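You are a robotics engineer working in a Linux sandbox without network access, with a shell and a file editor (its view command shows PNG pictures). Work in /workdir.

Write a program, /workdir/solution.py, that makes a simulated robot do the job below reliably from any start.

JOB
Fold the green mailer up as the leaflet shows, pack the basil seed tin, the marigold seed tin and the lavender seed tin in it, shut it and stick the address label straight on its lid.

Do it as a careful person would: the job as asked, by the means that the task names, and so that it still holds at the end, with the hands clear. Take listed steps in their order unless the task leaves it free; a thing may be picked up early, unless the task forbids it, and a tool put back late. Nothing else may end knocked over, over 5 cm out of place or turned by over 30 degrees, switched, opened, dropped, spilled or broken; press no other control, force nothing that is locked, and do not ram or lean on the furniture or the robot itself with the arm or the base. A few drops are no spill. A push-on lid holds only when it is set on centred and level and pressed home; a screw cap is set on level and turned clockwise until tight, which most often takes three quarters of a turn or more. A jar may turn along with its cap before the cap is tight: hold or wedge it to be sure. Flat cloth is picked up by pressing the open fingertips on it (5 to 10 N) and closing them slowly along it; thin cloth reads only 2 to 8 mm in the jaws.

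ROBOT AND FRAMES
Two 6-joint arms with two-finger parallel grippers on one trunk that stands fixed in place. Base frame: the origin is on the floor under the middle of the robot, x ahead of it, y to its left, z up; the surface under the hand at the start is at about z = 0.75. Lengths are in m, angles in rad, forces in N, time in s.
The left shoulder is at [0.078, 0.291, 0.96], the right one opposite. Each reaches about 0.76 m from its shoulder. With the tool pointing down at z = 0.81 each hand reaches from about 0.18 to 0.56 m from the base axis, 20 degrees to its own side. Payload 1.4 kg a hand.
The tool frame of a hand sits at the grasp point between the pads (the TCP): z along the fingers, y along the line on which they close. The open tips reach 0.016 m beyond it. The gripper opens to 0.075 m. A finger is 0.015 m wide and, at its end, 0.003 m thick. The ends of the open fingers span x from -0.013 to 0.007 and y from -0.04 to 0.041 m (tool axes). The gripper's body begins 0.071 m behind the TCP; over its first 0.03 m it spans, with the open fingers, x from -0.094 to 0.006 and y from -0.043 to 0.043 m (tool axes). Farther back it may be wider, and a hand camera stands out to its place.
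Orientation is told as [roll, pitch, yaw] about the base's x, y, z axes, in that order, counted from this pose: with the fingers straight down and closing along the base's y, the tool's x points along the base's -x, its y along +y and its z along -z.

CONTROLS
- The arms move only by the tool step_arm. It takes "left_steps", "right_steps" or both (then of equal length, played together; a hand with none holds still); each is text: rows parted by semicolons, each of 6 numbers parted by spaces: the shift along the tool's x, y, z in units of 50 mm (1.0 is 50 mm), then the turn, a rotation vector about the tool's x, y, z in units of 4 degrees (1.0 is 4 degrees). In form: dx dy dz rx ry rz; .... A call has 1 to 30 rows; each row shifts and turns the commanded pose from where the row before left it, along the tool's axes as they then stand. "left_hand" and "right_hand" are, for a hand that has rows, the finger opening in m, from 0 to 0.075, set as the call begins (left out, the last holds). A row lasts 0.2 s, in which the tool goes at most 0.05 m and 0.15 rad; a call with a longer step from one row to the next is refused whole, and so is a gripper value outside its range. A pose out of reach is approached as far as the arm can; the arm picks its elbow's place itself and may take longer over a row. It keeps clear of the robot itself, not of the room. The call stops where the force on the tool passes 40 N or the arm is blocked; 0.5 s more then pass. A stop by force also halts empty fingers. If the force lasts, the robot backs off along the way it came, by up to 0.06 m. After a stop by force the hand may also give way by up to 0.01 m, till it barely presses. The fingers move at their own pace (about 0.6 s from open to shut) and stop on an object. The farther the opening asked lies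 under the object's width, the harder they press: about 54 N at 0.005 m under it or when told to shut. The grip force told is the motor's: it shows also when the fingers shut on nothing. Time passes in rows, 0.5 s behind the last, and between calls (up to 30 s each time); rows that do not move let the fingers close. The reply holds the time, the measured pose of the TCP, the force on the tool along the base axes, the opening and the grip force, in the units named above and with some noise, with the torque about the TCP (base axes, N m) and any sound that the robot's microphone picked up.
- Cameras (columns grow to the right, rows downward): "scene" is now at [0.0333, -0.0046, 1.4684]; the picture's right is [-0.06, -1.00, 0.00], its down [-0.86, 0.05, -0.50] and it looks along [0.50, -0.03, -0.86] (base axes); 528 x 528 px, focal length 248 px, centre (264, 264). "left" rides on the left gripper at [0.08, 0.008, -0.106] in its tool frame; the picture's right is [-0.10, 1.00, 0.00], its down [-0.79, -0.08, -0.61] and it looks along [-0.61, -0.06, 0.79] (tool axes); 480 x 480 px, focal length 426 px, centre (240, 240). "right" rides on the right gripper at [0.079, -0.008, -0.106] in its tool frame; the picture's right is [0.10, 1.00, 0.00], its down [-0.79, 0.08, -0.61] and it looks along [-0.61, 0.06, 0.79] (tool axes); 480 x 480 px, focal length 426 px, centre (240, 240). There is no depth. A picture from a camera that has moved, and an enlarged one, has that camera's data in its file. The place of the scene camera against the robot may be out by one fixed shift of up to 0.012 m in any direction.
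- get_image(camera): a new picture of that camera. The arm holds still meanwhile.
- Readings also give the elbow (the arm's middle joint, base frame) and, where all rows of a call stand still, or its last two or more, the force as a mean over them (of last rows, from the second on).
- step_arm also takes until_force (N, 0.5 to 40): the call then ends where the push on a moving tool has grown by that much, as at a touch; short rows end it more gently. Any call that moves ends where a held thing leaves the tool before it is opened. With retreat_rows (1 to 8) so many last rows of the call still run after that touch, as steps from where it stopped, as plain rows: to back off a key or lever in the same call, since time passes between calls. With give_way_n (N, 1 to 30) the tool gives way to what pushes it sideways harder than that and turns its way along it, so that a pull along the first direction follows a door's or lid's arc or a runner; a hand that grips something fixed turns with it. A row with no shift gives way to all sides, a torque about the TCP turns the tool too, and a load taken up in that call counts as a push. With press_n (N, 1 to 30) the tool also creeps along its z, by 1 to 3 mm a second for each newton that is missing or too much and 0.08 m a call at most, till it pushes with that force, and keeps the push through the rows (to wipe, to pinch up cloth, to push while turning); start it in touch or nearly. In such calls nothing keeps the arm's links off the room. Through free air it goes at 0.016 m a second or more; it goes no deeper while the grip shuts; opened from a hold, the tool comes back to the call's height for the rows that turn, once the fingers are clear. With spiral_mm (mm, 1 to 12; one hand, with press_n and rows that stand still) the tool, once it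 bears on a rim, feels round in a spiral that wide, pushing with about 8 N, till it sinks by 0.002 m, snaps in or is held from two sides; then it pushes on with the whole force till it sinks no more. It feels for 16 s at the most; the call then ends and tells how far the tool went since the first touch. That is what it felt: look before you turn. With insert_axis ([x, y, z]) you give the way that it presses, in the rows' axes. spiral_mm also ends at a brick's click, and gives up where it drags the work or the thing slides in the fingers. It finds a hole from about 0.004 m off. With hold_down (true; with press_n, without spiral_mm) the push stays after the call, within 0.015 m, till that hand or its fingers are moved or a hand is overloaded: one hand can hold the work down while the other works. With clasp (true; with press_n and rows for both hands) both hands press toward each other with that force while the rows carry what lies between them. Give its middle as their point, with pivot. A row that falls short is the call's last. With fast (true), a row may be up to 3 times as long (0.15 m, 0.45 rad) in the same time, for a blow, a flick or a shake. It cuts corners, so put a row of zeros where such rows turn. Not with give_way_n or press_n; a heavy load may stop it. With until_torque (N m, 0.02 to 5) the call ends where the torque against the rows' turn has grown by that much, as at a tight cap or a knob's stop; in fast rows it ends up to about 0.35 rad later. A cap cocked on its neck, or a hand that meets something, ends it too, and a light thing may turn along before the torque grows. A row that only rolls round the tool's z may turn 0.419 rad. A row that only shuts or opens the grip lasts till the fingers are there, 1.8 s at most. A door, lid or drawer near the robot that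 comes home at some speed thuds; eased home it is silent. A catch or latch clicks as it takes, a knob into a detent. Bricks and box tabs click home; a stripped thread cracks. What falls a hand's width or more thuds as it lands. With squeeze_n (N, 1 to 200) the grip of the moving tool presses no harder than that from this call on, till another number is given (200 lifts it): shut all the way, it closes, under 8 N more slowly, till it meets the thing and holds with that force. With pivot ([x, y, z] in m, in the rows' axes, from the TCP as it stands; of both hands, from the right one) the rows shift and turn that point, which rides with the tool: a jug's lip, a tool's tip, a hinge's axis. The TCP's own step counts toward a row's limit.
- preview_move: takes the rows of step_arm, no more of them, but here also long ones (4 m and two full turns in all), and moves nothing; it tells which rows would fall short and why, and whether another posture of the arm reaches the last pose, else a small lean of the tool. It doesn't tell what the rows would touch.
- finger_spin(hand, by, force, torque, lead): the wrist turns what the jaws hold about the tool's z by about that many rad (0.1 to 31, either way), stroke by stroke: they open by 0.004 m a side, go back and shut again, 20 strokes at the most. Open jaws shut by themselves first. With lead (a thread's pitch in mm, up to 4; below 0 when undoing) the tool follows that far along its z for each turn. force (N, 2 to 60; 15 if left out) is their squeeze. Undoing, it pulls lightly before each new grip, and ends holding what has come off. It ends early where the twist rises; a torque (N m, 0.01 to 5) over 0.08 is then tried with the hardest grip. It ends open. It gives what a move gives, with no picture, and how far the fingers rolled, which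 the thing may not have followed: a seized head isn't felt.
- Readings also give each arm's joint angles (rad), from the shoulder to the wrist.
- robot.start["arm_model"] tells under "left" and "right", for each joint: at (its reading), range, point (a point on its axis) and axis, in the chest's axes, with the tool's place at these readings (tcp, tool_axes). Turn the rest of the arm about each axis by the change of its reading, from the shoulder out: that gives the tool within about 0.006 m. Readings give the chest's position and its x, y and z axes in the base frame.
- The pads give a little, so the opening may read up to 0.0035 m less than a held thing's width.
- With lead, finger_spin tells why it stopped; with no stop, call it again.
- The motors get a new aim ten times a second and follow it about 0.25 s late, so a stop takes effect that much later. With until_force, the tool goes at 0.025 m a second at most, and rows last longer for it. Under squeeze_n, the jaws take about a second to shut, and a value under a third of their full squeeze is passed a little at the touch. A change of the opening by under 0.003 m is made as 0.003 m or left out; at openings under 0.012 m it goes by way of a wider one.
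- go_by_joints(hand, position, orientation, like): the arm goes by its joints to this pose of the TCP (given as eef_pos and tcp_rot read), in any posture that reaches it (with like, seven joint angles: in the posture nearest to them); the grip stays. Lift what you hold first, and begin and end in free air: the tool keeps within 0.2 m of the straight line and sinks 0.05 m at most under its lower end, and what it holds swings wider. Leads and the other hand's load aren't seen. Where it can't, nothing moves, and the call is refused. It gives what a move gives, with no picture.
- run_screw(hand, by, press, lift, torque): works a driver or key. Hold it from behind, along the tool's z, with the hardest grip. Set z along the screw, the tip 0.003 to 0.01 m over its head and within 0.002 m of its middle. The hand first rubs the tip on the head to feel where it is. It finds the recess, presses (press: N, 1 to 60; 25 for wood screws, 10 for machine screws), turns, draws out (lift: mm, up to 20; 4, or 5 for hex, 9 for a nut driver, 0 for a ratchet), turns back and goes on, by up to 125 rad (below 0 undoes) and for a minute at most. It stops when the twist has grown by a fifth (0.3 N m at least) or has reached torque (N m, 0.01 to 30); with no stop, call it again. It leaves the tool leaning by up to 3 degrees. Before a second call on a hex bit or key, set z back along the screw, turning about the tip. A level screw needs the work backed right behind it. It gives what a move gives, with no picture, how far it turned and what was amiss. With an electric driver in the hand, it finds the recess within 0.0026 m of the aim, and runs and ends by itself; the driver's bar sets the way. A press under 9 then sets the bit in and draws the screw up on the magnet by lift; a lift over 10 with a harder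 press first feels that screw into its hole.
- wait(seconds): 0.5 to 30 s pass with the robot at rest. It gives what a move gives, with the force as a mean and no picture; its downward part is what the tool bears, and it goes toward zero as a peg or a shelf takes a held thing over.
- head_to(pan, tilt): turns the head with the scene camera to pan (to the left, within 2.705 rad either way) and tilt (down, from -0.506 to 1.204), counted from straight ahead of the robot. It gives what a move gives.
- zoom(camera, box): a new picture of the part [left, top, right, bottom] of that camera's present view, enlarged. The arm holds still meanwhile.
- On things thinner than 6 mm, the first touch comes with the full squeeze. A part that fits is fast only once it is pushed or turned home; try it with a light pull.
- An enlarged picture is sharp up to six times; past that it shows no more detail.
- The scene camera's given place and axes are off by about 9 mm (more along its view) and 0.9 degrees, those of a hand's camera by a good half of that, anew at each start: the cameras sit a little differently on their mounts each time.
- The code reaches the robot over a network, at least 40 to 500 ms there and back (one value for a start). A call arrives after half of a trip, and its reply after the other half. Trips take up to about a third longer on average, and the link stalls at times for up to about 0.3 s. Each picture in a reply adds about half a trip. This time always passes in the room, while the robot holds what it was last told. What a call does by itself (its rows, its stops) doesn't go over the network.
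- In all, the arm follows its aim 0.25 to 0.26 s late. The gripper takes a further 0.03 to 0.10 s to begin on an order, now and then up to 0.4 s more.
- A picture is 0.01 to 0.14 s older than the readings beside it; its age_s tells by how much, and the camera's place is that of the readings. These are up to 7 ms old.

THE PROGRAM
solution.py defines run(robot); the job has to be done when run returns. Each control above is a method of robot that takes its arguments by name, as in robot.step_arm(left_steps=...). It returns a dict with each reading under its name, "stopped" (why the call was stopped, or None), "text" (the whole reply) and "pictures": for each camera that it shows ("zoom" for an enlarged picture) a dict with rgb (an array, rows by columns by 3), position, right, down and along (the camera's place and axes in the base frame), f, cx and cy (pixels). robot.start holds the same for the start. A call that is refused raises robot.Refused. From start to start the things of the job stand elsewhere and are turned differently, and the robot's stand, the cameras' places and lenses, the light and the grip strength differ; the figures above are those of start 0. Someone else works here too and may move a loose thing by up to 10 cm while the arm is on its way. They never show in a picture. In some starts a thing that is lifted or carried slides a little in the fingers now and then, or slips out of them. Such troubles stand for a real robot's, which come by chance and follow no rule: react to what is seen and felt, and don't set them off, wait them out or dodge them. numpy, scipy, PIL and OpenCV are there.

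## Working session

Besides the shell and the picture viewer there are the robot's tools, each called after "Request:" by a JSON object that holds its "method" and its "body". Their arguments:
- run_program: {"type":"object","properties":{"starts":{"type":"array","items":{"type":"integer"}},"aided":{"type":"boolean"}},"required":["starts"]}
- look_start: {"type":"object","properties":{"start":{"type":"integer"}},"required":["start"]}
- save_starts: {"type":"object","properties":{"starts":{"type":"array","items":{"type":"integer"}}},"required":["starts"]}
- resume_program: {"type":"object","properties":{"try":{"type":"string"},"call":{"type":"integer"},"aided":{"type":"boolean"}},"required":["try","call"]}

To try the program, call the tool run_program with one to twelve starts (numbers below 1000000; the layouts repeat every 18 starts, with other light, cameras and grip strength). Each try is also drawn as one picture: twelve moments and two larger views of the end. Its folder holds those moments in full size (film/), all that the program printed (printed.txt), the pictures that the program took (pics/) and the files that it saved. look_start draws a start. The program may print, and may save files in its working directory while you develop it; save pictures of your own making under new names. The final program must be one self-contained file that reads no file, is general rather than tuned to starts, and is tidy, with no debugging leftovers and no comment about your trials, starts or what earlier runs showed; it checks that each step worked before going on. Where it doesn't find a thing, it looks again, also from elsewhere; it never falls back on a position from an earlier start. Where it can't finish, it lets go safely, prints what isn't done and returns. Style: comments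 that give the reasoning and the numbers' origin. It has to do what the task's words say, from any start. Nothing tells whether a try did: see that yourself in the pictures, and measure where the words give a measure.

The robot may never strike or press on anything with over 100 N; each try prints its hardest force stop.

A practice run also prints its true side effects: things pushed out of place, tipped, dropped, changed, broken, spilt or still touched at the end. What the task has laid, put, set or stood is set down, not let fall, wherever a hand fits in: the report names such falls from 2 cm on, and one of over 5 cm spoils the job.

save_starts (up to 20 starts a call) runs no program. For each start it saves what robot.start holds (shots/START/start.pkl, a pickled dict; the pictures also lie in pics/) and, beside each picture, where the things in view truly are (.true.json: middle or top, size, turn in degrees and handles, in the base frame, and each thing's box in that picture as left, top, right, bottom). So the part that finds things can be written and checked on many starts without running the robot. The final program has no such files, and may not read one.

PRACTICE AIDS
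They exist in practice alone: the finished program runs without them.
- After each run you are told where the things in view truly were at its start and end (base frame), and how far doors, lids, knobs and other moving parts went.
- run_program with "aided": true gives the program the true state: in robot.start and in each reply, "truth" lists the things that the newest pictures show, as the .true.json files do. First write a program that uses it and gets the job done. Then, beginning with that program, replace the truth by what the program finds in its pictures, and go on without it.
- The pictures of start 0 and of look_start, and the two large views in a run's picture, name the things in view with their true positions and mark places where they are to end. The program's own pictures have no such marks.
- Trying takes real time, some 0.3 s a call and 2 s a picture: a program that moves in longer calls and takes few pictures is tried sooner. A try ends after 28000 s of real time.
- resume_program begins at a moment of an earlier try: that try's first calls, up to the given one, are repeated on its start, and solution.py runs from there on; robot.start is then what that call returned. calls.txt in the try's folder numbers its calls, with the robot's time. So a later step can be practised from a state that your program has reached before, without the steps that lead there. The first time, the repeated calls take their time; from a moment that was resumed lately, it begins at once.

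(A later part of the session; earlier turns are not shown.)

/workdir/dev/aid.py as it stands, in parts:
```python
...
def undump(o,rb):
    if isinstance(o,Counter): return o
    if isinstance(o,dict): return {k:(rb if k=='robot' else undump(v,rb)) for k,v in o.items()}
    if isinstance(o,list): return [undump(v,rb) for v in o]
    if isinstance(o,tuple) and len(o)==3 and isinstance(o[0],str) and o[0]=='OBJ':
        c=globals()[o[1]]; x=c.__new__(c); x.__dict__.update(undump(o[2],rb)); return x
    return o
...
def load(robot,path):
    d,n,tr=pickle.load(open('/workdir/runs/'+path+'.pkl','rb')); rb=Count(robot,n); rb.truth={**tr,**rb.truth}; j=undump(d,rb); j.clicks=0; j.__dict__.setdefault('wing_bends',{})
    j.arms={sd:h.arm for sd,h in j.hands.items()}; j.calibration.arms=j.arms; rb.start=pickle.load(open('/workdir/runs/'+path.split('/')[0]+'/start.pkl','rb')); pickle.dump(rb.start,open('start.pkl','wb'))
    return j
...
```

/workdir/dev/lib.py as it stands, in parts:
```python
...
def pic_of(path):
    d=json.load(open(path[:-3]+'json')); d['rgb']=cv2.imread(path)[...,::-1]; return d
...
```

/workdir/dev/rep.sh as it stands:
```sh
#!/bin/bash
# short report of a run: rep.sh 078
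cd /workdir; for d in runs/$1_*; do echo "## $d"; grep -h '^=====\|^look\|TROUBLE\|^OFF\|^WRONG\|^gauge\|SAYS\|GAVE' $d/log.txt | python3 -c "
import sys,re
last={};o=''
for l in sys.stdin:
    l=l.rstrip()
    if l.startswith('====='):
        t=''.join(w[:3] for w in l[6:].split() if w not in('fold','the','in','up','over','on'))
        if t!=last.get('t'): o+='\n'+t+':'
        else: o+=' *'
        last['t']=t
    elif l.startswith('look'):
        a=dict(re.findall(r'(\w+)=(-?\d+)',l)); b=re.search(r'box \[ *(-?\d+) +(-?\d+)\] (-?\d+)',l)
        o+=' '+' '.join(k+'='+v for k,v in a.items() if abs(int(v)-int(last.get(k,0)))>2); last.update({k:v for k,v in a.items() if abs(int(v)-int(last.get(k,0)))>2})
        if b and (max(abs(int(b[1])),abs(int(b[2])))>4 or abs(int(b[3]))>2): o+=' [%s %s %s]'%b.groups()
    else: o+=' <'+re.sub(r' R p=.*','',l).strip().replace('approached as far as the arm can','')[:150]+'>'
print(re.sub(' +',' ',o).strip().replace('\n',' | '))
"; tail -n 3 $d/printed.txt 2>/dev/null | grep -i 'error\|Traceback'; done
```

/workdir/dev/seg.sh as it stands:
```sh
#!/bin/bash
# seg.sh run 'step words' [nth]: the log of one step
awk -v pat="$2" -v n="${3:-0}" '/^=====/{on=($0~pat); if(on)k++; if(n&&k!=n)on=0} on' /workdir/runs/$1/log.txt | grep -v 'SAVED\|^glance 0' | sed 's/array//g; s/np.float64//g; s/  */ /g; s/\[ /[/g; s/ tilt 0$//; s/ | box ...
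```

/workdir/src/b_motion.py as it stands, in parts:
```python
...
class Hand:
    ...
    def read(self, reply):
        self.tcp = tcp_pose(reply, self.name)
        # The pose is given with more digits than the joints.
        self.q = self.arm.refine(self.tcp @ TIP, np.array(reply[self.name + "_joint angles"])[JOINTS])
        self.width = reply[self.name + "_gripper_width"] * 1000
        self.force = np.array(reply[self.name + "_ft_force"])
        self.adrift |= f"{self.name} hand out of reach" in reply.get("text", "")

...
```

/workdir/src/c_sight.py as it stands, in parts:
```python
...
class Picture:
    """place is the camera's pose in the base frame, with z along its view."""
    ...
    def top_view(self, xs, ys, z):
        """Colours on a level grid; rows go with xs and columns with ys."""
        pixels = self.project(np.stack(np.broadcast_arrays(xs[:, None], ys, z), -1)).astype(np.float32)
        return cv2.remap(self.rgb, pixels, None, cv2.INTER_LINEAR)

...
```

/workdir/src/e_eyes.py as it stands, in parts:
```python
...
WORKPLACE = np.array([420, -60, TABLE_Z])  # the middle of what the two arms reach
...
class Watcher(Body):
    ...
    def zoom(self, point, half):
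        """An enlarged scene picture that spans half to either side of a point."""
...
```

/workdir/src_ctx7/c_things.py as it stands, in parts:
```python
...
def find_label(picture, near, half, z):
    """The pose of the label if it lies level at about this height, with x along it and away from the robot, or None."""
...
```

```bash
cd /workdir && dev/rep.sh 084
```

```text
## runs/084_start109
<gauge [ 7.2 -0.4 0.4] edge 276.23723342572237 tray [ 0. -3. -15.] label [-3. 1. 0.] 239s>  | frowal: * * front=88 Rfe=-11 Lfe=-11 | bacwal: * back=79 lid=-37 tuck=8 | rigfroear: front=85 * front=81 Rfe=90 | rigbacear: back=70 Rbe=88 | leffroear: * Lfe=90 | lefbacear: * Lbe=90 | creriginnwal: * <SAYS 545 stopped in row 3 (right hand): the held thing left the tool; the commanded pose is now the measured one> front=85 Ri=88 | rolrigsidwal: <SAYS 668 heard: click, click> back=87 lid=-44 Ro=89 Rt=88 Ri=92 | crelefinnwal: Li=91 | rollefsidwal: <SAYS 770 stopped in row 3 (left hand): the held thing left the tool; the commanded pose is now the measured one> <SAYS 799 heard: click, click> front=89 Lo=89 Lt=86 | lefwin: back=91 lid=-15 Lt=92 Li=88 Lw=88 * Lt=95 Li=85 | rigwin: Rw=88 * Rt=96 Ri=85 Rw=95 | tuc: lid=-37 tuck=73 | pacbastin:  | pacmartin:  | paclavtin:  | shulid: * lid=91 tuck=88 | stilab:  | prelabflalid:
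## runs/084_start111
<gauge [ 2.3 -1.5 -0. ] edge 322.31102918270227 tray [ -5. -3. -15.] label [-2. 2. 0.] 219s>  | frowal: front=86 | bacwal: * back=80 lid=-36 tuck=5 Rbe=-5 | rigfroear: * front=78 Rfe=89 Lbe=-5 | rigbacear: * back=70 Rbe=88 | leffroear: * Lfe=91 | lefbacear: * Lbe=88 | creriginnwal: <SAYS 523 stopped in row 3 (right hand): the held thing left the tool; the commanded pose is now the measured one> Ri=84 | rolrigsidwal: <SAYS 627 stopped in row 3 (right hand): the held thing left the tool; the commanded pose is now the measured one> <SAYS 660 heard: click, click> front=87 back=87 lid=-44 Ro=89 Rt=87 Ri=92 | crelefinnwal: * Li=85 | rollefsidwal: <SAYS 808 heard: click, click> Lo=89 Lt=87 Li=92 <OFF [-0. 0. -1.] lid -44(+8)> | lefwin: <OFF [-1. 1. -0.] lid -44(+8)> * back=91 lid=-16 Lt=95 Li=84 Lw=88 | rigwin: front=90 * lid=-8 Rt=95 Ri=85 Rw=97 | lefwin: tuck=2 Lw=92 | tuc: lid=-37 tuck=72 | pacbastin: <OFF [-0. 1. 0.] tuck 72(+15)> | pacmartin: <OFF [-0. 1. 0.] tuck 72(+14)> | paclavtin: <OFF [-1. 1. 0.] tuck 72(+14)> | shulid: <OFF [ 1. 0. -1.] tuck 72(+15)> * lid=91 tuck=88 | stilab:  | prelabflalid:
## runs/084_start116
<gauge [ 5.7 -2.3 0.2] edge 375.73026904438143 tray [ -2. -3. -15.] label [461. 869. 0.] 223s>  | frowal: * * <SAYS 225 left hand out of reach, : row 5 (row 5: the arm would meet the other arm; short by 0.009 m and 0.0 rad)> front=86 | bacwal: * <TROUBLE the right hand did not get where it was sent> front=81 * <TROUBLE the right hand did not get where it was sent> * <TROUBLE the right hand did not get where it was sent> * <TROUBLE the right hand did not get where it was sent> * <TROUBLE the right hand did not get where it was sent> front=78 * <TROUBLE the right hand did not get where it was sent> <GAVE UP could not fold up the back wall>
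## runs/084_start121
<gauge [10.6 -5.4 -0.7] edge 232.6275061154223 tray [ -5. -1. -15.] label [3. 1. 0.] 235s>  | frowal: * front=85 | bacwal: * <TROUBLE the jaws did not get hold of the lid> front=81 tuck=12 * back=80 lid=-38 tuck=5 Rbe=-9 | rigfroear: Lbe=-9 * front=76 Rfe=89 | rigbacear: * back=69 Rbe=90 | leffroear: * Lfe=89 | lefbacear: * Lbe=88 | creriginnwal: * <SAYS 584 stopped in row 3 (right hand): the held thing left the tool; the commanded pose is now the measured one> Ri=88 | rolrigsidwal: <SAYS 689 stopped in row 3 (right hand): the held thing left the tool; the commanded pose is now the measured one> <SAYS 721 heard: click, click> <SAYS 721 stopped in row 5 (right hand): the arm was blocked (hand on something outside); the commanded pose is now the measured one> front=87 back=87 Ro=89 Rt=87 Ri=92 | crelefinnwal: lid=-41 * Li=85 | rollefsidwal: <SAYS 838 stopped in row 3 (left hand): the held thing left the tool; the commanded pose is now the measured one> <SAYS 868 heard: click, click> Lo=89 Lt=86 Li=93 | lefwin: * front=90 back=91 lid=-22 tuck=9 Lt=96 Li=85 Lw=35 * lid=-16 Lw=86 *  | rigwin: * Rw=26 * Rw=32 * tuck=6 Rw=82 <OFF [-0. -0. 0.] lid -15(+7)> * Rw=95 | tuc: lid=-34 tuck=71 | pacbastin:  | pacmartin:  | paclavtin:  | shulid: * lid=54 tuck=57 Rt=96 Ri=84 * <OFF [-0. -2. 1.] Rw 95(+3)> * <TROUBLE the mailer has been moved> <OFF [-0. -1. -0.] Rw 95(+5)> * <TROUBLE no clear way for the right hand> <OFF [-0. -1. -0.] Rw 95(+7) Lw 88(+4)> * <TROUBLE no clear way for the right hand> <OFF [-0. -1. -0.] Rw 95(+9)> * <TROUBLE no clear way for the right hand> <OFF [-0. -1. -0.] Rw 95(+11)> <GAVE UP could not shut the lid>
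```

View /workdir/runs/084_start109/film.png

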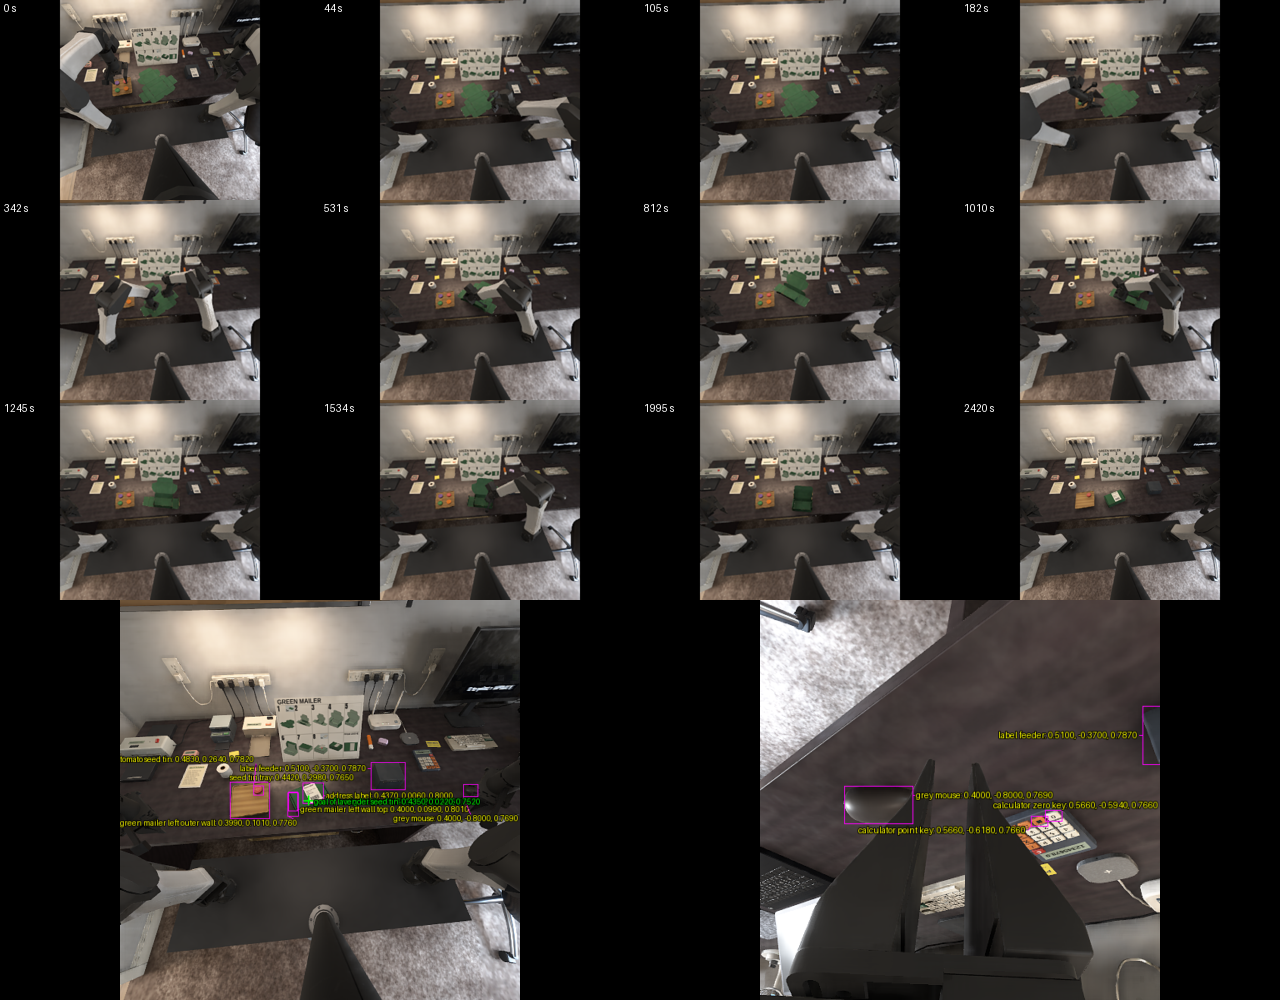

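```bash
cd /workdir && dev/seg.sh 084_start116 'back wall' 2 | head -30; grep -n 'gauge' runs/084_start116/log.txt; awk '$1>=268 && $1<=300' runs/084_start116/forces.txt | cut -c1-170; ls runs/084_start116/ runs/084_start116/pics | head -60
```

```text
===== fold up the back wall
place [478. -4. -79.] 0.91
TROUBLE the right hand did not get where it was sent R p=[16 259 48] lag=[-20 -33 -21] rot=8 F=[4 4 10] w=69.1 L p=[41 -20 -3] lag=[-5 5 8] F=[2 -2 22] w=0.0 |
 [m0 #7]
seen [479. -4. -79.] front=81 lid=2 Rbe=-4 Rw=-3 Lw=2
look | front=81
33:gauge [ 5.7 -2.3  0.2] edge 375.73026904438143 tray [ -2.  -3. -15.] label [461. 869.   0.] 223s
268 step r L [397  22 867] F[ 0  0 -1] w12 R [ 221 -466  989] F[ 1 -1  1] w75 
269 step l L [221 469 989] F[1 0 0] w12 R [ 221 -466  988] F[1 0 0] w75 
272 step l L [424   6 833] F[-2  1  0] w0 R [ 221 -466  988] F[1 0 0] w75 
274 step l L [424   7 775] F[0 0 1] w0 R [ 221 -466  988] F[1 0 0] w75 
275 step l L [433   8 779] F[0 0 0] w0 R [ 220 -466  988] F[1 0 1] w75 
276 step l L [425   9 775] F[ 1 -1  0] w0 R [ 220 -466  988] F[ 0 -1  1] w75 
277 step l L [426   9 776] F[ 0  0 -1] w0 R [ 221 -466  988] F[1 0 0] w75 
278 step l L [428   8 771] F[0 0 1] w0 R [ 221 -466  988] F[0 0 0] w75 
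279 step l L [420  13 763] F[ 0  0 20] w0 R [ 221 -466  988] F[ 0 -1  1] w75 
280 step r L [421  13 763] F[ 0  0 19] w0 R [ 504 -262  815] F[-8 -6 11] w69 
281 go_b  L [421  13 763] F[ 0  0 21] w0 R [ 504 -262  815] F[-3 -6  8] w68 
282 step r L [420  13 763] F[-1  1 21] w0 R [ 504 -264  816] F[ 0  0 -1] w74 
283 step r L [420  13 763] F[-1  1 20] w0 R [ 497 -261  880] F[ 0  0 -1] w74 
284 step r L [420  13 763] F[ 0  0 20] w0 R [ 498 -263  923] F[-4  0  0] w74 
285 step l L [426  10 769] F[0 0 0] w12 R [ 498 -263  923] F[-4  0 -1] w74 
286 step l L [396  21 822] F[1 0 0] w12 R [ 498 -263  923] F[-4  0  0] w74 
287 step l L [396  24 865] F[0 0 0] w12 R [ 498 -263  923] F[-3  0  0] w74 
288 step r L [396  25 865] F[ 0  0 -2] w12 R [ 222 -467  991] F[0 0 0] w74 
289 step l L [221 468 989] F[0 1 0] w12 R [ 222 -467  990] F[0 0 1] w74 
292 step l L [423  10 833] F[-1  0  0] w0 R [ 222 -467  990] F[1 0 1] w74 
294 step l L [422  11 774] F[0 0 1] w0 R [ 222 -467  990] F[0 0 1] w74 
295 step l L [429  12 778] F[-1  0  0] w0 R [ 222 -467  990] F[1 0 1] w74 
296 step l L [424  12 776] F[ 0 -1  0] w0 R [ 222 -467  990] F[0 0 1] w74 
297 step l L [425  11 777] F[ 0  0 -1] w0 R [ 222 -467  990] F[0 0 1] w74 
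298 step l L [427   8 772] F[0 0 1] w0 R [ 222 -467  989] F[1 0 0] w74 
299 step l L [418  14 762] F[ 0  1 20] w0 R [ 222 -467  989] F[ 1 -1  1] w74 
300 step r L [418  14 762] F[ 0  1 20] w0 R [ 504 -258  815] F[-6 -6 10] w69 
runs/084_start116/:
cal.pkl
calls.txt
data.pkl
film
film.png
forces.txt
log.txt
m0.jpg
pics
printed.txt
s1.pkl
s10.pkl
s2.pkl
s3.pkl
s4.pkl
s5.pkl
s6.pkl
s7.pkl
s8.pkl
s9.pkl
solution.py
start.pkl

runs/084_start116/pics:
000_left.json
000_left.png
000_right.json
000_right.png
000_scene.json
000_scene.png
005_scene.json
005_scene.png
006_zoom.json
006_zoom.png
007_zoom.json
007_zoom.png
008_zoom.json
008_zoom.png
009_zoom.json
009_zoom.png
010_zoom.json
010_zoom.png
014_right.json
014_right.png
018_right.json
018_right.png
021_right.json
021_right.png
025_right.json
025_right.png
029_right.json
029_right.png
033_right.json
033_right.png
037_right.json
037_right.png
040_right.json
040_right.png
044_right.json
```

```bash
cd /workdir && dev/seg.sh 084_start121 'shut' | cut -c1-200 | head -70; echo; dev/seg.sh 084_start109 'shut' 2;  dev/seg.sh 084_start111 'shut' 2
```

```text
===== shut the lid
way 1.00 (40, 1, 0)
place [351. -76. -7.] 0.00 [421. -50. 22.] 0.66
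pinched R p=[-33 -54 23] lag=[-2 1 3] F=[0 1 1] w=1.4 |
slid R p=[-34 -56 23] lag=[-1 2 4] F=[-1 -2 2] w=1.4 |
 [m5 #1]
seen [418. -50. 23.] front=89 back=89 lid=-32 tuck=71 Rfe=90 Rbe=90 Ro=90 Rt=90 Ri=90 Rw=96 Lfe=90 Lbe=90 Lo=90 Lt=90 Li=90 Lw=87
look | front=90 back=89 lid=-34 tuck=71 Rfe=90 Rbe=90 Ro=89 Rt=87 Ri=92 Rw=95 Lfe=90 Lbe=90 Lo=90 Lt=96 Li=84 Lw=86
===== shut the lid
way 1.00 (40, 1, 0)
place [418. -50. 23.] 0.68
[53 62 -10] L p=[-4 -20 120] lag=[-1 -2 0] F=[-3 -1 0] w=61.7 | lid=33 Rt=96 Ri=84
[52 52 -10] L p=[-4 -19 119] lag=[0 1 0] F=[-3 0 0] w=51.8 | lid=36
[50. 43. -10.] L p=[-4 -18 118] lag=[-1 2 -1] F=[-3 -2 0] w=43.0 | lid=38 tuck=74
[50. 38. -2.] L p=[-3 -18 115] lag=[-1 4 -2] F=[3 1 0] w=39.0 | lid=39 tuck=86
[50. 33. 5.] L p=[-3 -17 112] lag=[-1 5 -1] F=[2 1 1] w=33.1 | tuck=99
[50. 29. 10.] L p=[-4 -14 111] lag=[-1 4 -1] F=[2 0 2] w=29.2 | tuck=110
 [m5 #2]
wedge L p=[-4 -14 111] lag=[-1 4 -1] F=[2 0 2] w=29.2 R p=[73 -42 48] lag=[1 3 2] rot=2 F=[1 2 21] w=0.0 |
[42. 29. 18.] L p=[-3 -14 102] lag=[-1 -3 -1] F=[3 1 1] w=29.3 | lid=49 tuck=105 | box [1 13] -1
[34. 29. 26.] L p=[-4 -22 89] lag=[-1 -1 1] F=[0 0 2] w=29.4 | lid=57 tuck=103 Lw=88 | box [1 13] -1
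[26. 29. 34.] L p=[-3 -27 78] lag=[-1 -1 1] F=[0 1 1] w=29.3 | lid=64 | box [1 13] -1
[19. 29. 41.] L p=[-3 -28 77] lag=[-1 -3 -8] rot=2 F=[-1 -1 4] w=29.4 | | box [1 13] -1
 [m5 #3]
in L p=[-3 -28 77] lag=[-1 -3 -8] rot=2 F=[-1 -1 4] w=29.4 | | box [1 13] -1
[19. 35. 33.] L p=[-7 -34 64] lag=[2 -1 5] F=[2 1 1] w=35.4 | lid=74 tuck=76 | box [1 14] -2
[18 42 18] L p=[-7 -39 70] lag=[2 -1 2] F=[0 0 -1] w=42.5 | lid=72 tuck=71 | box [1 13] -1
[15 52 6] L p=[-5 -47 71] lag=[0 1 1] F=[-2 -1 0] w=51.6 | | box [2 9] -0
[8 60 0] L p=[-4 -52 65] lag=[0 0 0] F=[-3 -1 2] w=59.6 | lid=79 | box [2 7] 1
[0 60 0] L p=[-3 -56 57] lag=[-2 3 -2] F=[0 0 4] w=59.6 | lid=85 tuck=67 | box [3 6] 1
pressed L p=[-6 -57 51] lag=[1 4 4] F=[0 -1 15] w=59.5 | front=92 lid=87 tuck=51 | box [3 6] 1
 [m5 #4]
seen [422. -50. 24.] front=89 back=89 lid=57 tuck=57 Rfe=90 Rbe=90 Ro=90 Rt=90 Ri=90 Rw=97 Lfe=90 Lbe=90 Lo=90 Lt=90 Li=90 Lw=88
look | front=91 back=91 lid=54 tuck=57 Rfe=90 Rbe=90 Ro=90 Rt=96 Ri=84 Rw=95 Lfe=90 Lbe=90 Lo=90 Lt=95 Li=84 Lw=88
===== shut the lid
way 1.00 (40, 1, 0)
place [422. -50. 24.] 0.56 [445. -48. 16.] 0.83
[53 62 -10] L p=[-4 -21 119] lag=[0 -1 1] F=[-3 -1 -1] w=61.6 | | box [2 3] 1
[52 52 -10] L p=[-5 -19 117] lag=[1 1 1] F=[-2 -2 -1] w=52.6 | | box [2 3] 1
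[50. 43. -10.] L p=[-2 -15 117] lag=[-2 -1 -1] F=[-3 -2 0] w=43.6 | | box [2 3] 1
[50. 38. -2.] L p=[-7 -15 111] lag=[2 1 2] F=[3 1 1] w=39.6 | | box [2 3] 1
[50. 33. 5.] L p=[-6 -18 111] lag=[1 6 0] rot=2 F=[3 0 1] w=32.8 | lid=56 tuck=60 | box [2 3] 1
[50. 29. 10.] L p=[-6 -18 109] lag=[2 8 0] rot=2 F=[2 0 2] w=28.9 | lid=59 tuck=62 | box [2 3] 1
 [m5 #5]
wedge L p=[-6 -18 109] lag=[2 8 0] rot=2 F=[2 0 2] w=28.9 R p=[74 -41 48] lag=[0 3 2] F=[0 0 20] w=0.0 | | box [2 3] 1
[42. 29. 18.] L p=[-3 -14 100] lag=[-1 -3 1] F=[2 1 0] w=28.8 | lid=65 | box [3 19] -0
[34. 29. 26.] L p=[-4 -23 90] lag=[0 0 0] F=[0 0 2] w=28.8 | lid=68 | box [3 19] -0
[26. 29. 34.] L p=[-3 -28 79] lag=[-1 0 0] F=[1 -1 1] w=28.8 | lid=75 tuck=65 | box [3 19] -0
[19. 29. 41.] L p=[-4 -31 69] lag=[0 0 0] F=[0 0 0] w=28.8 | lid=79 | box [3 19] -0
 [m5 #6]
in L p=[-4 -31 69] lag=[0 0 0] F=[0 0 0] w=28.8 | | box [3 20] -0
[19. 35. 33.] L p=[-7 -32 70] lag=[3 -2 -1] F=[1 0 0] w=34.8 | lid=73 | box [3 20] -0
[18 42 18] L p=[-4 -38 71] lag=[0 -1 0] F=[2 0 -1] w=41.8 | | box [3 19] -0
[15 52 6] L p=[-4 -46 71] lag=[0 0 0] F=[-2 -1 0] w=51.8 | lid=75 | box [3 19] -0
[8 60 0] L p=[-5 -53 65] lag=[0 0 0] F=[-2 -1 0] w=59.9 | lid=81 | box [3 19] -0
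[0 60 0] L p=[-4 -55 56] lag=[0 1 -2] F=[-1 -1 2] w=59.8 | lid=86 tuck=63 | box [3 19] -0
pressed L p=[-7 -55 51] lag=[3 2 3] F=[1 -2 15] w=59.8 | tuck=47 | box [3 19] -0
 [m5 #7]
seen [439. -45. 24.] front=89 back=89 lid=58 tuck=57 Rfe=90 Rbe=90 Ro=90 Rt=90 Ri=90 Rw=98 Lfe=90 Lbe=90 Lo=90 Lt=90 Li=90 Lw=88
look | front=91 back=91 lid=56 tuck=58 Rfe=90 Rbe=90 Ro=90 Rt=96 Ri=84 Rw=95 Lfe=90 Lbe=90 Lo=90 Lt=95 Li=84 Lw=88
OFF [-0. -2. 1.] Rw 95(+3)
===== shut the lid
way 1.00 (40, 1, 0)
place [439. -45. 24.] 0.32 [445. -48. 16.] 0.83
glance 5499 | lid=87 | box [19 -17] 14
TROUBLE the mailer has been moved R p=[-25 -60 54] lag=[1 5 10] rot=2 F=[-1 1 3] w=30.0 L p=[-549 26 223] lag=[-3 0 1] F=[-1 2 0] w=59.9 | | box [19 -17] 14
 [m5 #8]
seen [425. -71. 41.] front=89 back=89 lid=58 tuck=56 Rfe=90 Rbe=90 Ro=90 Rt=90 Ri=90 Rw=100 Lfe=90 Lbe=90 Lo=90 Lt=90 Li=90 Lw=88
look | front=91 back=92 lid=55 tuck=58 Rfe=90 Rbe=90 Ro=90 Rt=96 Ri=84 Rw=95 Lfe=90 Lbe=90 Lo=90 Lt=95 Li=84 Lw=88
OFF [-0. -1. -0.] Rw 95(+5)

===== shut the lid
way 1.00 (40, 1, 10)
place [436. 17. 20.] 0.98
[53 62 -10] L p=[-3 -21 119] lag=[-2 -1 1] F=[-2 -1 0] w=62.3 | lid=35
[52 52 -10] L p=[-4 -20 119] lag=[-1 2 0] F=[-2 -1 1] w=53.3 | lid=37
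[50. 43. -10.] L p=[-4 -19 117] lag=[-1 3 -1] F=[-2 -2 0] w=44.6 | lid=39
[50. 38. -2.] L p=[-6 -20 112] lag=[1 6 1] rot=2 F=[2 1 0] w=38.7 | lid=42 tuck=89
[50. 33. 5.] L p=[-6 -17 112] lag=[1 5 -1] F=[2 1 2] w=33.5 | tuck=102
[50. 29. 10.] L p=[-6 -14 110] lag=[2 4 0] F=[2 0 2] w=30.7 | tuck=114
 [m3 #12]
wedge L p=[-6 -14 110] lag=[2 4 0] F=[2 0 2] w=30.7 R p=[73 -37 48] lag=[1 -1 2] F=[1 1 18] w=0.0 |
[42. 29. 18.] L p=[-4 -17 101] lag=[-1 -1 -1] F=[3 0 2] w=27.3 | lid=49 tuck=116 | box [0 5] 0
[34. 29. 26.] L p=[-3 -23 91] lag=[-1 -1 -1] F=[1 -1 1] w=27.3 | lid=57 | box [0 6] 0
[26. 29. 34.] L p=[-3 -28 79] lag=[-1 0 0] F=[0 0 2] w=27.3 | lid=64 tuck=113 | box [0 6] 0
[19. 29. 41.] L p=[-4 -31 68] lag=[-1 0 1] F=[0 0 1] w=27.3 | lid=71 | box [0 7] 0
 [m4 #1]
in L p=[-4 -31 68] lag=[-1 0 1] F=[0 0 1] w=27.3 | | box [0 7] 0
[19. 35. 33.] L p=[-7 -29 71] lag=[3 -5 -2] rot=2 F=[-1 1 0] w=35.3 | lid=70 tuck=102 | box [-1 8] 0
[18 42 18] L p=[-6 -39 70] lag=[1 -1 1] F=[0 0 0] w=42.5 | lid=72 | box [-1 5] 1
[15 52 6] L p=[-4 -48 71] lag=[-1 1 0] F=[-2 -1 0] w=51.5 | lid=74 | box [0 4] 1
[8 60 0] L p=[-4 -51 64] lag=[-1 -1 0] F=[-2 0 0] w=59.5 | lid=81 tuck=97 | box [-1 3] 1
[0 60 0] L p=[-3 -54 55] lag=[-2 1 -1] F=[1 1 2] w=59.5 | lid=87 tuck=93 | box [-1 3] 1
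pressed L p=[-9 -58 47] lag=[5 5 8] rot=2 F=[1 0 13] w=59.5 | lid=91 tuck=88 | box [-3 3] 1
nearly shut 90 fault 0 tracker front=89 back=89 lid=82 tuck=112 Rfe=90 Rbe=90 Ro=90 Rt=90 Ri=90 Rw=80 Lfe=90 Lbe=90 Lo=90 Lt=90 Li=90 Lw=90
 [m4 #2]
seen [439. 19. 21.] front=89 back=90 lid=90 tuck=90 Rfe=90 Rbe=90 Ro=90 Rt=90 Ri=90 Rw=90 Lfe=90 Lbe=90 Lo=90 Lt=90 Li=90 Lw=90
look | front=89 back=91 lid=91 tuck=88 Rfe=90 Rbe=90 Ro=90 Rt=96 Ri=84 Rw=95 Lfe=90 Lbe=90 Lo=90 Lt=95 Li=84 Lw=90
===== shut the lid
way 1.00 (40, 1, 0)
place [437. -5. 22.] 0.88
[53 62 -10] L p=[-4 -22 118] lag=[0 0 2] F=[-3 0 -1] w=63.1 | lid=34
[52 52 -10] L p=[-6 -17 115] lag=[2 -1 4] F=[-1 -2 1] w=53.2 | lid=36 tuck=77
[50. 43. -10.] L p=[-6 -15 113] lag=[2 -1 3] F=[-2 -2 0] w=43.4 | lid=38 tuck=84
[50. 38. -2.] L p=[-6 -20 108] lag=[1 6 5] rot=2 F=[2 1 1] w=36.6 | lid=44 tuck=92
[50. 33. 5.] L p=[-6 -18 109] lag=[2 6 2] rot=2 F=[3 0 2] w=32.7 | tuck=101
[50. 29. 10.] L p=[-7 -16 106] lag=[2 6 4] rot=2 F=[1 0 2] w=28.9 | lid=46 tuck=112
 [m3 #10]
wedge L p=[-7 -16 106] lag=[2 6 4] rot=2 F=[1 0 2] w=28.9 R p=[72 -39 47] lag=[1 1 3] F=[0 0 18] w=0.0 |
[42. 29. 18.] L p=[-4 -17 98] lag=[-1 0 3] F=[2 1 0] w=29.0 | lid=52 tuck=110 | box [0 7] -0
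[34. 29. 26.] L p=[-4 -24 88] lag=[0 1 2] F=[0 -1 2] w=28.8 | lid=57 tuck=108 | box [1 8] -0
[26. 29. 34.] L p=[-4 -29 76] lag=[0 1 2] F=[0 0 2] w=28.9 | lid=65 | box [1 8] -0
[19. 29. 41.] L p=[-5 -32 67] lag=[0 1 1] F=[0 0 2] w=28.9 | lid=71 tuck=105 | box [1 8] -0
 [m3 #11]
in L p=[-5 -32 67] lag=[0 1 1] F=[0 0 2] w=28.9 | | box [0 9] -0
[19. 35. 33.] L p=[-8 -29 71] lag=[3 -5 -2] rot=2 F=[0 0 -1] w=34.9 | tuck=102 | box [-1 9] -0
[18 42 18] L p=[-6 -37 70] lag=[2 -3 1] F=[-1 1 0] w=42.0 | | box [0 7] -0
[15 52 6] L p=[-3 -48 70] lag=[-2 1 1] F=[-3 -1 1] w=52.0 | lid=74 | box [0 7] 1
[8 60 0] L p=[-4 -51 63] lag=[-1 -2 2] F=[-2 -2 1] w=60.1 | lid=80 tuck=98 | box [0 7] 1
[0 60 0] L p=[-3 -54 51] lag=[-1 1 3] F=[0 0 3] w=60.1 | lid=89 tuck=91 | box [0 7] 1
pressed L p=[-9 -56 44] lag=[4 3 10] F=[2 -1 16] w=60.0 | lid=91 tuck=88 | box [0 6] 1
nearly shut 90 fault 0 tracker front=89 back=89 lid=74 tuck=107 Rfe=90 Rbe=90 Ro=90 Rt=90 Ri=90 Rw=84 Lfe=90 Lbe=90 Lo=90 Lt=90 Li=90 Lw=90
 [m3 #12]
seen [444. -3. 22.] front=89 back=90 lid=90 tuck=90 Rfe=90 Rbe=90 Ro=90 Rt=90 Ri=90 Rw=90 Lfe=90 Lbe=90 Lo=90 Lt=90 Li=90 Lw=90
look | front=89 back=91 lid=91 tuck=88 Rfe=90 Rbe=90 Ro=90 Rt=95 Ri=84 Rw=97 Lfe=90 Lbe=90 Lo=90 Lt=96 Li=84 Lw=92
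```

```bash
cd /workdir && ls shots | tr '\n' ' '; cat > dev/t5.py <<'EOF'
exec(open('/workdir/dev/lib.py').read())
run='084_start116'
j=undump(pickle.load(open('/workdir/runs/%s/cal.pkl'%run,'rb'))[0],None)
fs=sorted(glob.glob('/workdir/runs/%s/pics/*zoom.png'%run)); print([f[-12:-9] for f in fs][:16], j.label)
P=Picture(pic_of(fs[4]),j.calibration.scene)
xs,ys=np.arange(200,850,1.3),np.arange(-700,650,1.3)
v=P.top_view(xs,ys,825)[::-1,::-1]
cv2.imwrite('view/a.png',np.uint8(v[...,::-1]))
print(find_label(P,WORKPLACE,650,825))
EOF
python3 dev/t5.py
```

```text
0 1 10 11 12 13 14 15 16 17 2 3 4 5 6 7 8 9 ['006', '007', '008', '009', '010', '074', '075', '134', '135', '136', '137', '138', '139', '140', '143', '165'] [[   0.    -1.     0.  1041.8]
 [   1.     0.     0.   546.7]
 [   0.     0.     1.   825. ]
 [   0.     0.     0.     1. ]]
[[   1.     0.     0.   578.2]
 [   0.     1.     0.  -321.1]
 [   0.     0.     1.   825. ]
 [   0.     0.     0.     1. ]]
```

View /workdir/view/a.png

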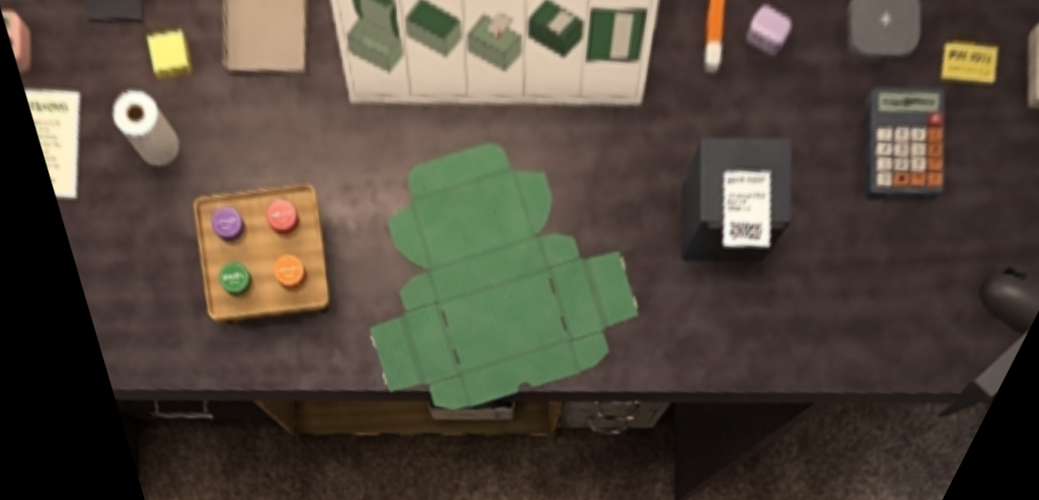

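```bash
cd /workdir && W=210 dev/seg.sh 084_start121 'wing' | grep -v '^seen\|^look\|^ \[m\|^lid R\|^lid L\|^slid'; echo; W=210 dev/seg.sh 084_start109 'wing' | grep  '^behind\|^wing\|^place'; W=210 dev/seg.sh 084_start111 'wing' | grep  '^behind\|^wing\|^place'; dev/seg.sh 084_start121 'back wall' 2
```

```text
===== fold in the left wing
place [362. -162. -26.] 0.00 [360. -162. -14.] 1.00
pinched R p=[-31 -55 23] lag=[-4 1 3] F=[-1 1 0] w=1.4 |
===== fold in the left wing
place [361. -159. -14.] 1.00
pinched R p=[33 60 175] lag=[-1 -6 -2] rot=2 F=[0 3 1] w=1.0 | lid=-7 tuck=8 Lbe=90 Lt=96 Li=85
behind L p=[-107 93 122] lag=[8 -24 -11] rot=5 F=[-5 0 6] w=0.0 R p=[35 68 171] lag=[-3 -14 2] rot=3 F=[0 1 10] w=1.0 | back=92 lid=-13 tuck=16 Lw=-41
wing L p=[-54 37 110] lag=[2 0 1] F=[2 1 0] w=0.0 R p=[35 68 171] lag=[-3 -15 2] rot=3 F=[0 2 10] w=1.0 | Lw=39
===== fold in the left wing
place [352. -155. -17.] 1.00
pinched R p=[34 52 167] lag=[-2 1 6] F=[-1 0 0] w=1.1 | lid=-1 tuck=-0
behind L p=[-105 54 109] lag=[1 2 2] F=[-1 0 0] w=0.0 R p=[36 57 165] lag=[-4 -3 8] rot=2 F=[-1 0 9] w=1.0 | lid=-4 tuck=4
wing L p=[-52 38 111] lag=[0 -1 0] F=[1 1 -1] w=0.0 R p=[36 58 165] lag=[-4 -4 9] rot=2 F=[0 2 8] w=1.0 | Lw=146
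===== fold in the left wing
place [347. -151. -18.] 1.00
pinched R p=[30 60 175] lag=[2 -7 -1] F=[0 2 3] w=1.1 | lid=-8 tuck=9
behind L p=[-97 34 111] lag=[0 -1 0] F=[0 -2 0] w=0.0 R p=[32 66 172] lag=[0 -13 2] rot=3 F=[0 2 10] w=1.0 | lid=-12 tuck=14
wing L p=[-50 42 111] lag=[0 0 0] F=[-1 -2 0] w=0.0 R p=[32 67 172] lag=[0 -13 2] rot=3 F=[0 3 9] w=1.0 | Lw=144
===== fold in the right wing
place [346. -150. -19.] 0.00 [351. -88. -10.] 1.00
pinched R p=[-34 -54 26] lag=[-1 0 0] F=[0 0 0] w=1.4 |
===== fold in the right wing
place [352. -89. -10.] 1.00
pinched L p=[-30 57 176] lag=[-2 -4 -3] F=[1 1 1] w=1.0 | lid=-3 tuck=4 Rt=88 | box [-3 2] -1
behind R p=[100 67 107] lag=[-2 3 4] F=[1 0 1] w=0.0 L p=[-31 62 172] lag=[-1 -9 2] rot=2 F=[-2 -1 9] w=1.0 | lid=-9 tuck=10 | box [-3 2] -1
wing R p=[53 37 110] lag=[-1 0 1] F=[-1 0 -1] w=0.0 L p=[-31 61 172] lag=[-1 -8 1] rot=2 F=[-1 1 10] w=1.0 | Rw=26 | box [-3 1] -1
===== fold in the right wing
place [350. -90. -9.] 1.00
pinched L p=[-32 56 175] lag=[0 -3 -2] F=[1 0 0] w=1.1 | lid=-2 tuck=2 Rfe=90 | box [-4 2] 0
behind R p=[104 59 108] lag=[-1 1 2] F=[1 1 1] w=0.0 L p=[-33 64 172] lag=[1 -10 2] rot=2 F=[1 2 10] w=1.0 | lid=-9 tuck=10 | box [-4 2] -1
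wing R p=[53 37 110] lag=[0 1 1] F=[-1 3 0] w=0.0 L p=[-33 64 171] lag=[1 -11 2] rot=3 F=[0 1 10] w=1.0 | Rw=32 | box [-5 2] -1
===== fold in the right wing
place [351. -85. -9.] 1.00
pinched L p=[-30 56 175] lag=[-2 -3 -1] F=[0 -1 0] w=1.1 | lid=-2 tuck=2 | box [-5 3] -0
behind R p=[105 57 111] lag=[-1 0 0] F=[1 0 0] w=0.0 L p=[-32 56 172] lag=[0 -3 2] F=[1 1 11] w=1.1 | | box [-5 3] -0
wing R p=[51 37 113] lag=[1 0 -2] F=[0 -2 -1] w=0.0 L p=[-32 58 172] lag=[0 -4 2] F=[0 1 10] w=1.1 | lid=-4 tuck=4 Rw=137 | box [-5 3] -0
OFF [-0. -0. 0.] lid -15(+7)
===== fold in the right wing
place [351. -80. -8.] 1.00
pinched L p=[-32 55 175] lag=[0 -1 -2] F=[0 3 0] w=1.0 | lid=-2 tuck=2 | box [-4 2] -0
behind R p=[100 33 108] lag=[-1 1 3] F=[1 1 0] w=0.0 L p=[-33 55 172] lag=[1 -2 1] F=[-1 0 10] w=1.0 | | box [-4 2] -0
wing R p=[47 44 113] lag=[2 -1 -2] F=[0 1 1] w=0.0 L p=[-33 57 172] lag=[1 -3 2] F=[-2 0 9] w=1.0 | lid=-4 tuck=4 Rw=160 | box [-4 2] -0

place [400. -53. -10.] 0.92
behind L p=[-100 70 113] lag=[2 0 -2] F=[0 3 1] w=0.0 R p=[34 60 171] lag=[-2 -6 2] rot=2 F=[0 2 11] w=1.2 | back=92 lid=-6 tuck=7
wing L p=[-53 37 111] lag=[0 0 0] F=[-1 -3 2] w=0.0 R p=[34 59 171] lag=[-2 -6 2] rot=2 F=[0 1 9] w=1.2 | Lw=147 | box [0 -4] 2
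place [392. -52. -11.] 1.00
behind L p=[-98 34 110] lag=[1 -1 1] F=[-1 0 1] w=0.0 R p=[33 58 171] lag=[-1 -5 2] F=[1 0 11] w=1.2 | lid=-5 tuck=5
wing L p=[-51 41 112] lag=[0 -1 -1] F=[-1 -1 0] w=0.0 R p=[33 60 171] lag=[-1 -6 2] F=[0 1 9] w=1.2 | Lw=152
place [387. -50. -12.] 0.88
behind R p=[99 68 112] lag=[-1 1 -1] F=[0 0 1] w=0.0 L p=[-33 54 171] lag=[1 0 2] F=[-1 0 10] w=1.2 | | box [-4 0] 1
wing R p=[52 37 111] lag=[0 1 0] F=[2 -1 0] w=0.0 L p=[-33 50 172] lag=[1 3 2] F=[-1 0 11] w=1.2 | tuck=-2 Rw=146 | box [-4 0] 0
place [376. -44. -11.] 1.00
behind R p=[97 33 109] lag=[0 0 2] F=[1 0 0] w=0.0 L p=[-32 51 166] lag=[0 3 8] F=[-1 -1 10] w=1.2 |
wing R p=[51 41 111] lag=[0 0 0] F=[0 -2 -1] w=0.0 L p=[-32 51 166] lag=[0 3 8] F=[-1 0 9] w=1.2 | Rw=156
place [405. -132. -21.] 0.00 [389. -134. -12.] 1.00
place [389. -134. -12.] 1.00
behind L p=[-99 68 103] lag=[1 2 8] F=[0 3 0] w=0.0 R p=[32 56 173] lag=[0 -2 1] F=[1 1 10] w=1.1 | back=92
wing L p=[-53 37 111] lag=[1 0 0] F=[-3 -3 0] w=0.0 R p=[31 54 173] lag=[1 -1 1] F=[1 1 8] w=1.1 | Lw=149
place [384. -131. -14.] 0.00 [393. -88. -6.] 1.00
place [392. -87. -6.] 1.00
behind R p=[99 71 112] lag=[-1 -1 -1] F=[0 3 0] w=0.0 L p=[-35 51 159] lag=[3 2 14] rot=2 F=[0 0 10] w=1.1 |
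wing R p=[53 37 110] lag=[0 0 1] F=[2 -3 0] w=0.0 L p=[-36 45 159] lag=[4 9 14] rot=4 F=[-1 1 12] w=1.1 | lid=5 tuck=-8 Rw=160 | box [0 -2] 0 tilt 1
place [386. -89. -6.] 1.00
behind L p=[-101 30 104] lag=[3 4 7] F=[-1 -2 0] w=0.0 R p=[32 54 172] lag=[0 0 2] F=[-1 0 11] w=1.1 |
wing L p=[-52 39 109] lag=[1 0 2] F=[0 0 0] w=0.0 R p=[32 54 172] lag=[0 -1 2] F=[1 0 10] w=1.1 | Lw=155
===== fold up the back wall
place [436. -101. -86.] 0.90
squeezed -1.8 slid 3.9 R p=[-2 229 -1] lag=[-1 -3 3] F=[1 -1 23] w=59.3 |
pried R p=[-4 202 1] lag=[1 19 18] rot=4 F=[1 -3 15] w=0.0 |
pry rest R p=[-1 223 43] lag=[-2 -1 1] F=[0 0 -1] w=74.5 |
squeezed -2.6 slid 1.9 R p=[0 227 -1] lag=[-3 -2 2] rot=2 F=[0 0 24] w=63.8 |
pried R p=[0 224 11] lag=[-4 -3 8] F=[0 1 18] w=40.7 | tuck=31
pry rest R p=[0 228 42] lag=[-4 -6 1] rot=2 F=[0 0 -2] w=73.6 | tuck=13
touch z=2.3 R p=[-5 246 12] lag=[-1 1 -2] F=[2 1 5] w=40.4 |
under R p=[-6 234 14] lag=[0 0 0] F=[-2 2 -1] w=40.6 |
 [m0 #6]
lifted R p=[-6 176 140] lag=[-1 1 0] F=[0 -1 -1] w=40.6 L p=[41 -18 -2] lag=[-5 4 7] F=[1 -1 20] w=0.0 |
pinched R p=[-11 161 89] lag=[-3 0 1] F=[0 0 1] w=0.0 |
TROUBLE the jaws did not get hold of the lid R p=[-11 161 89] lag=[-3 0 1] F=[0 0 1] w=0.0 L p=[41 -18 -2] lag=[-5 4 7] F=[1 -1 20] w=0.0 |
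 [m0 #7]
seen [434. -99. -86.] front=82 back=2 lid=-3 tuck=13 Ro=4 Rw=-2 Lo=5
look | front=81 tuck=12
```

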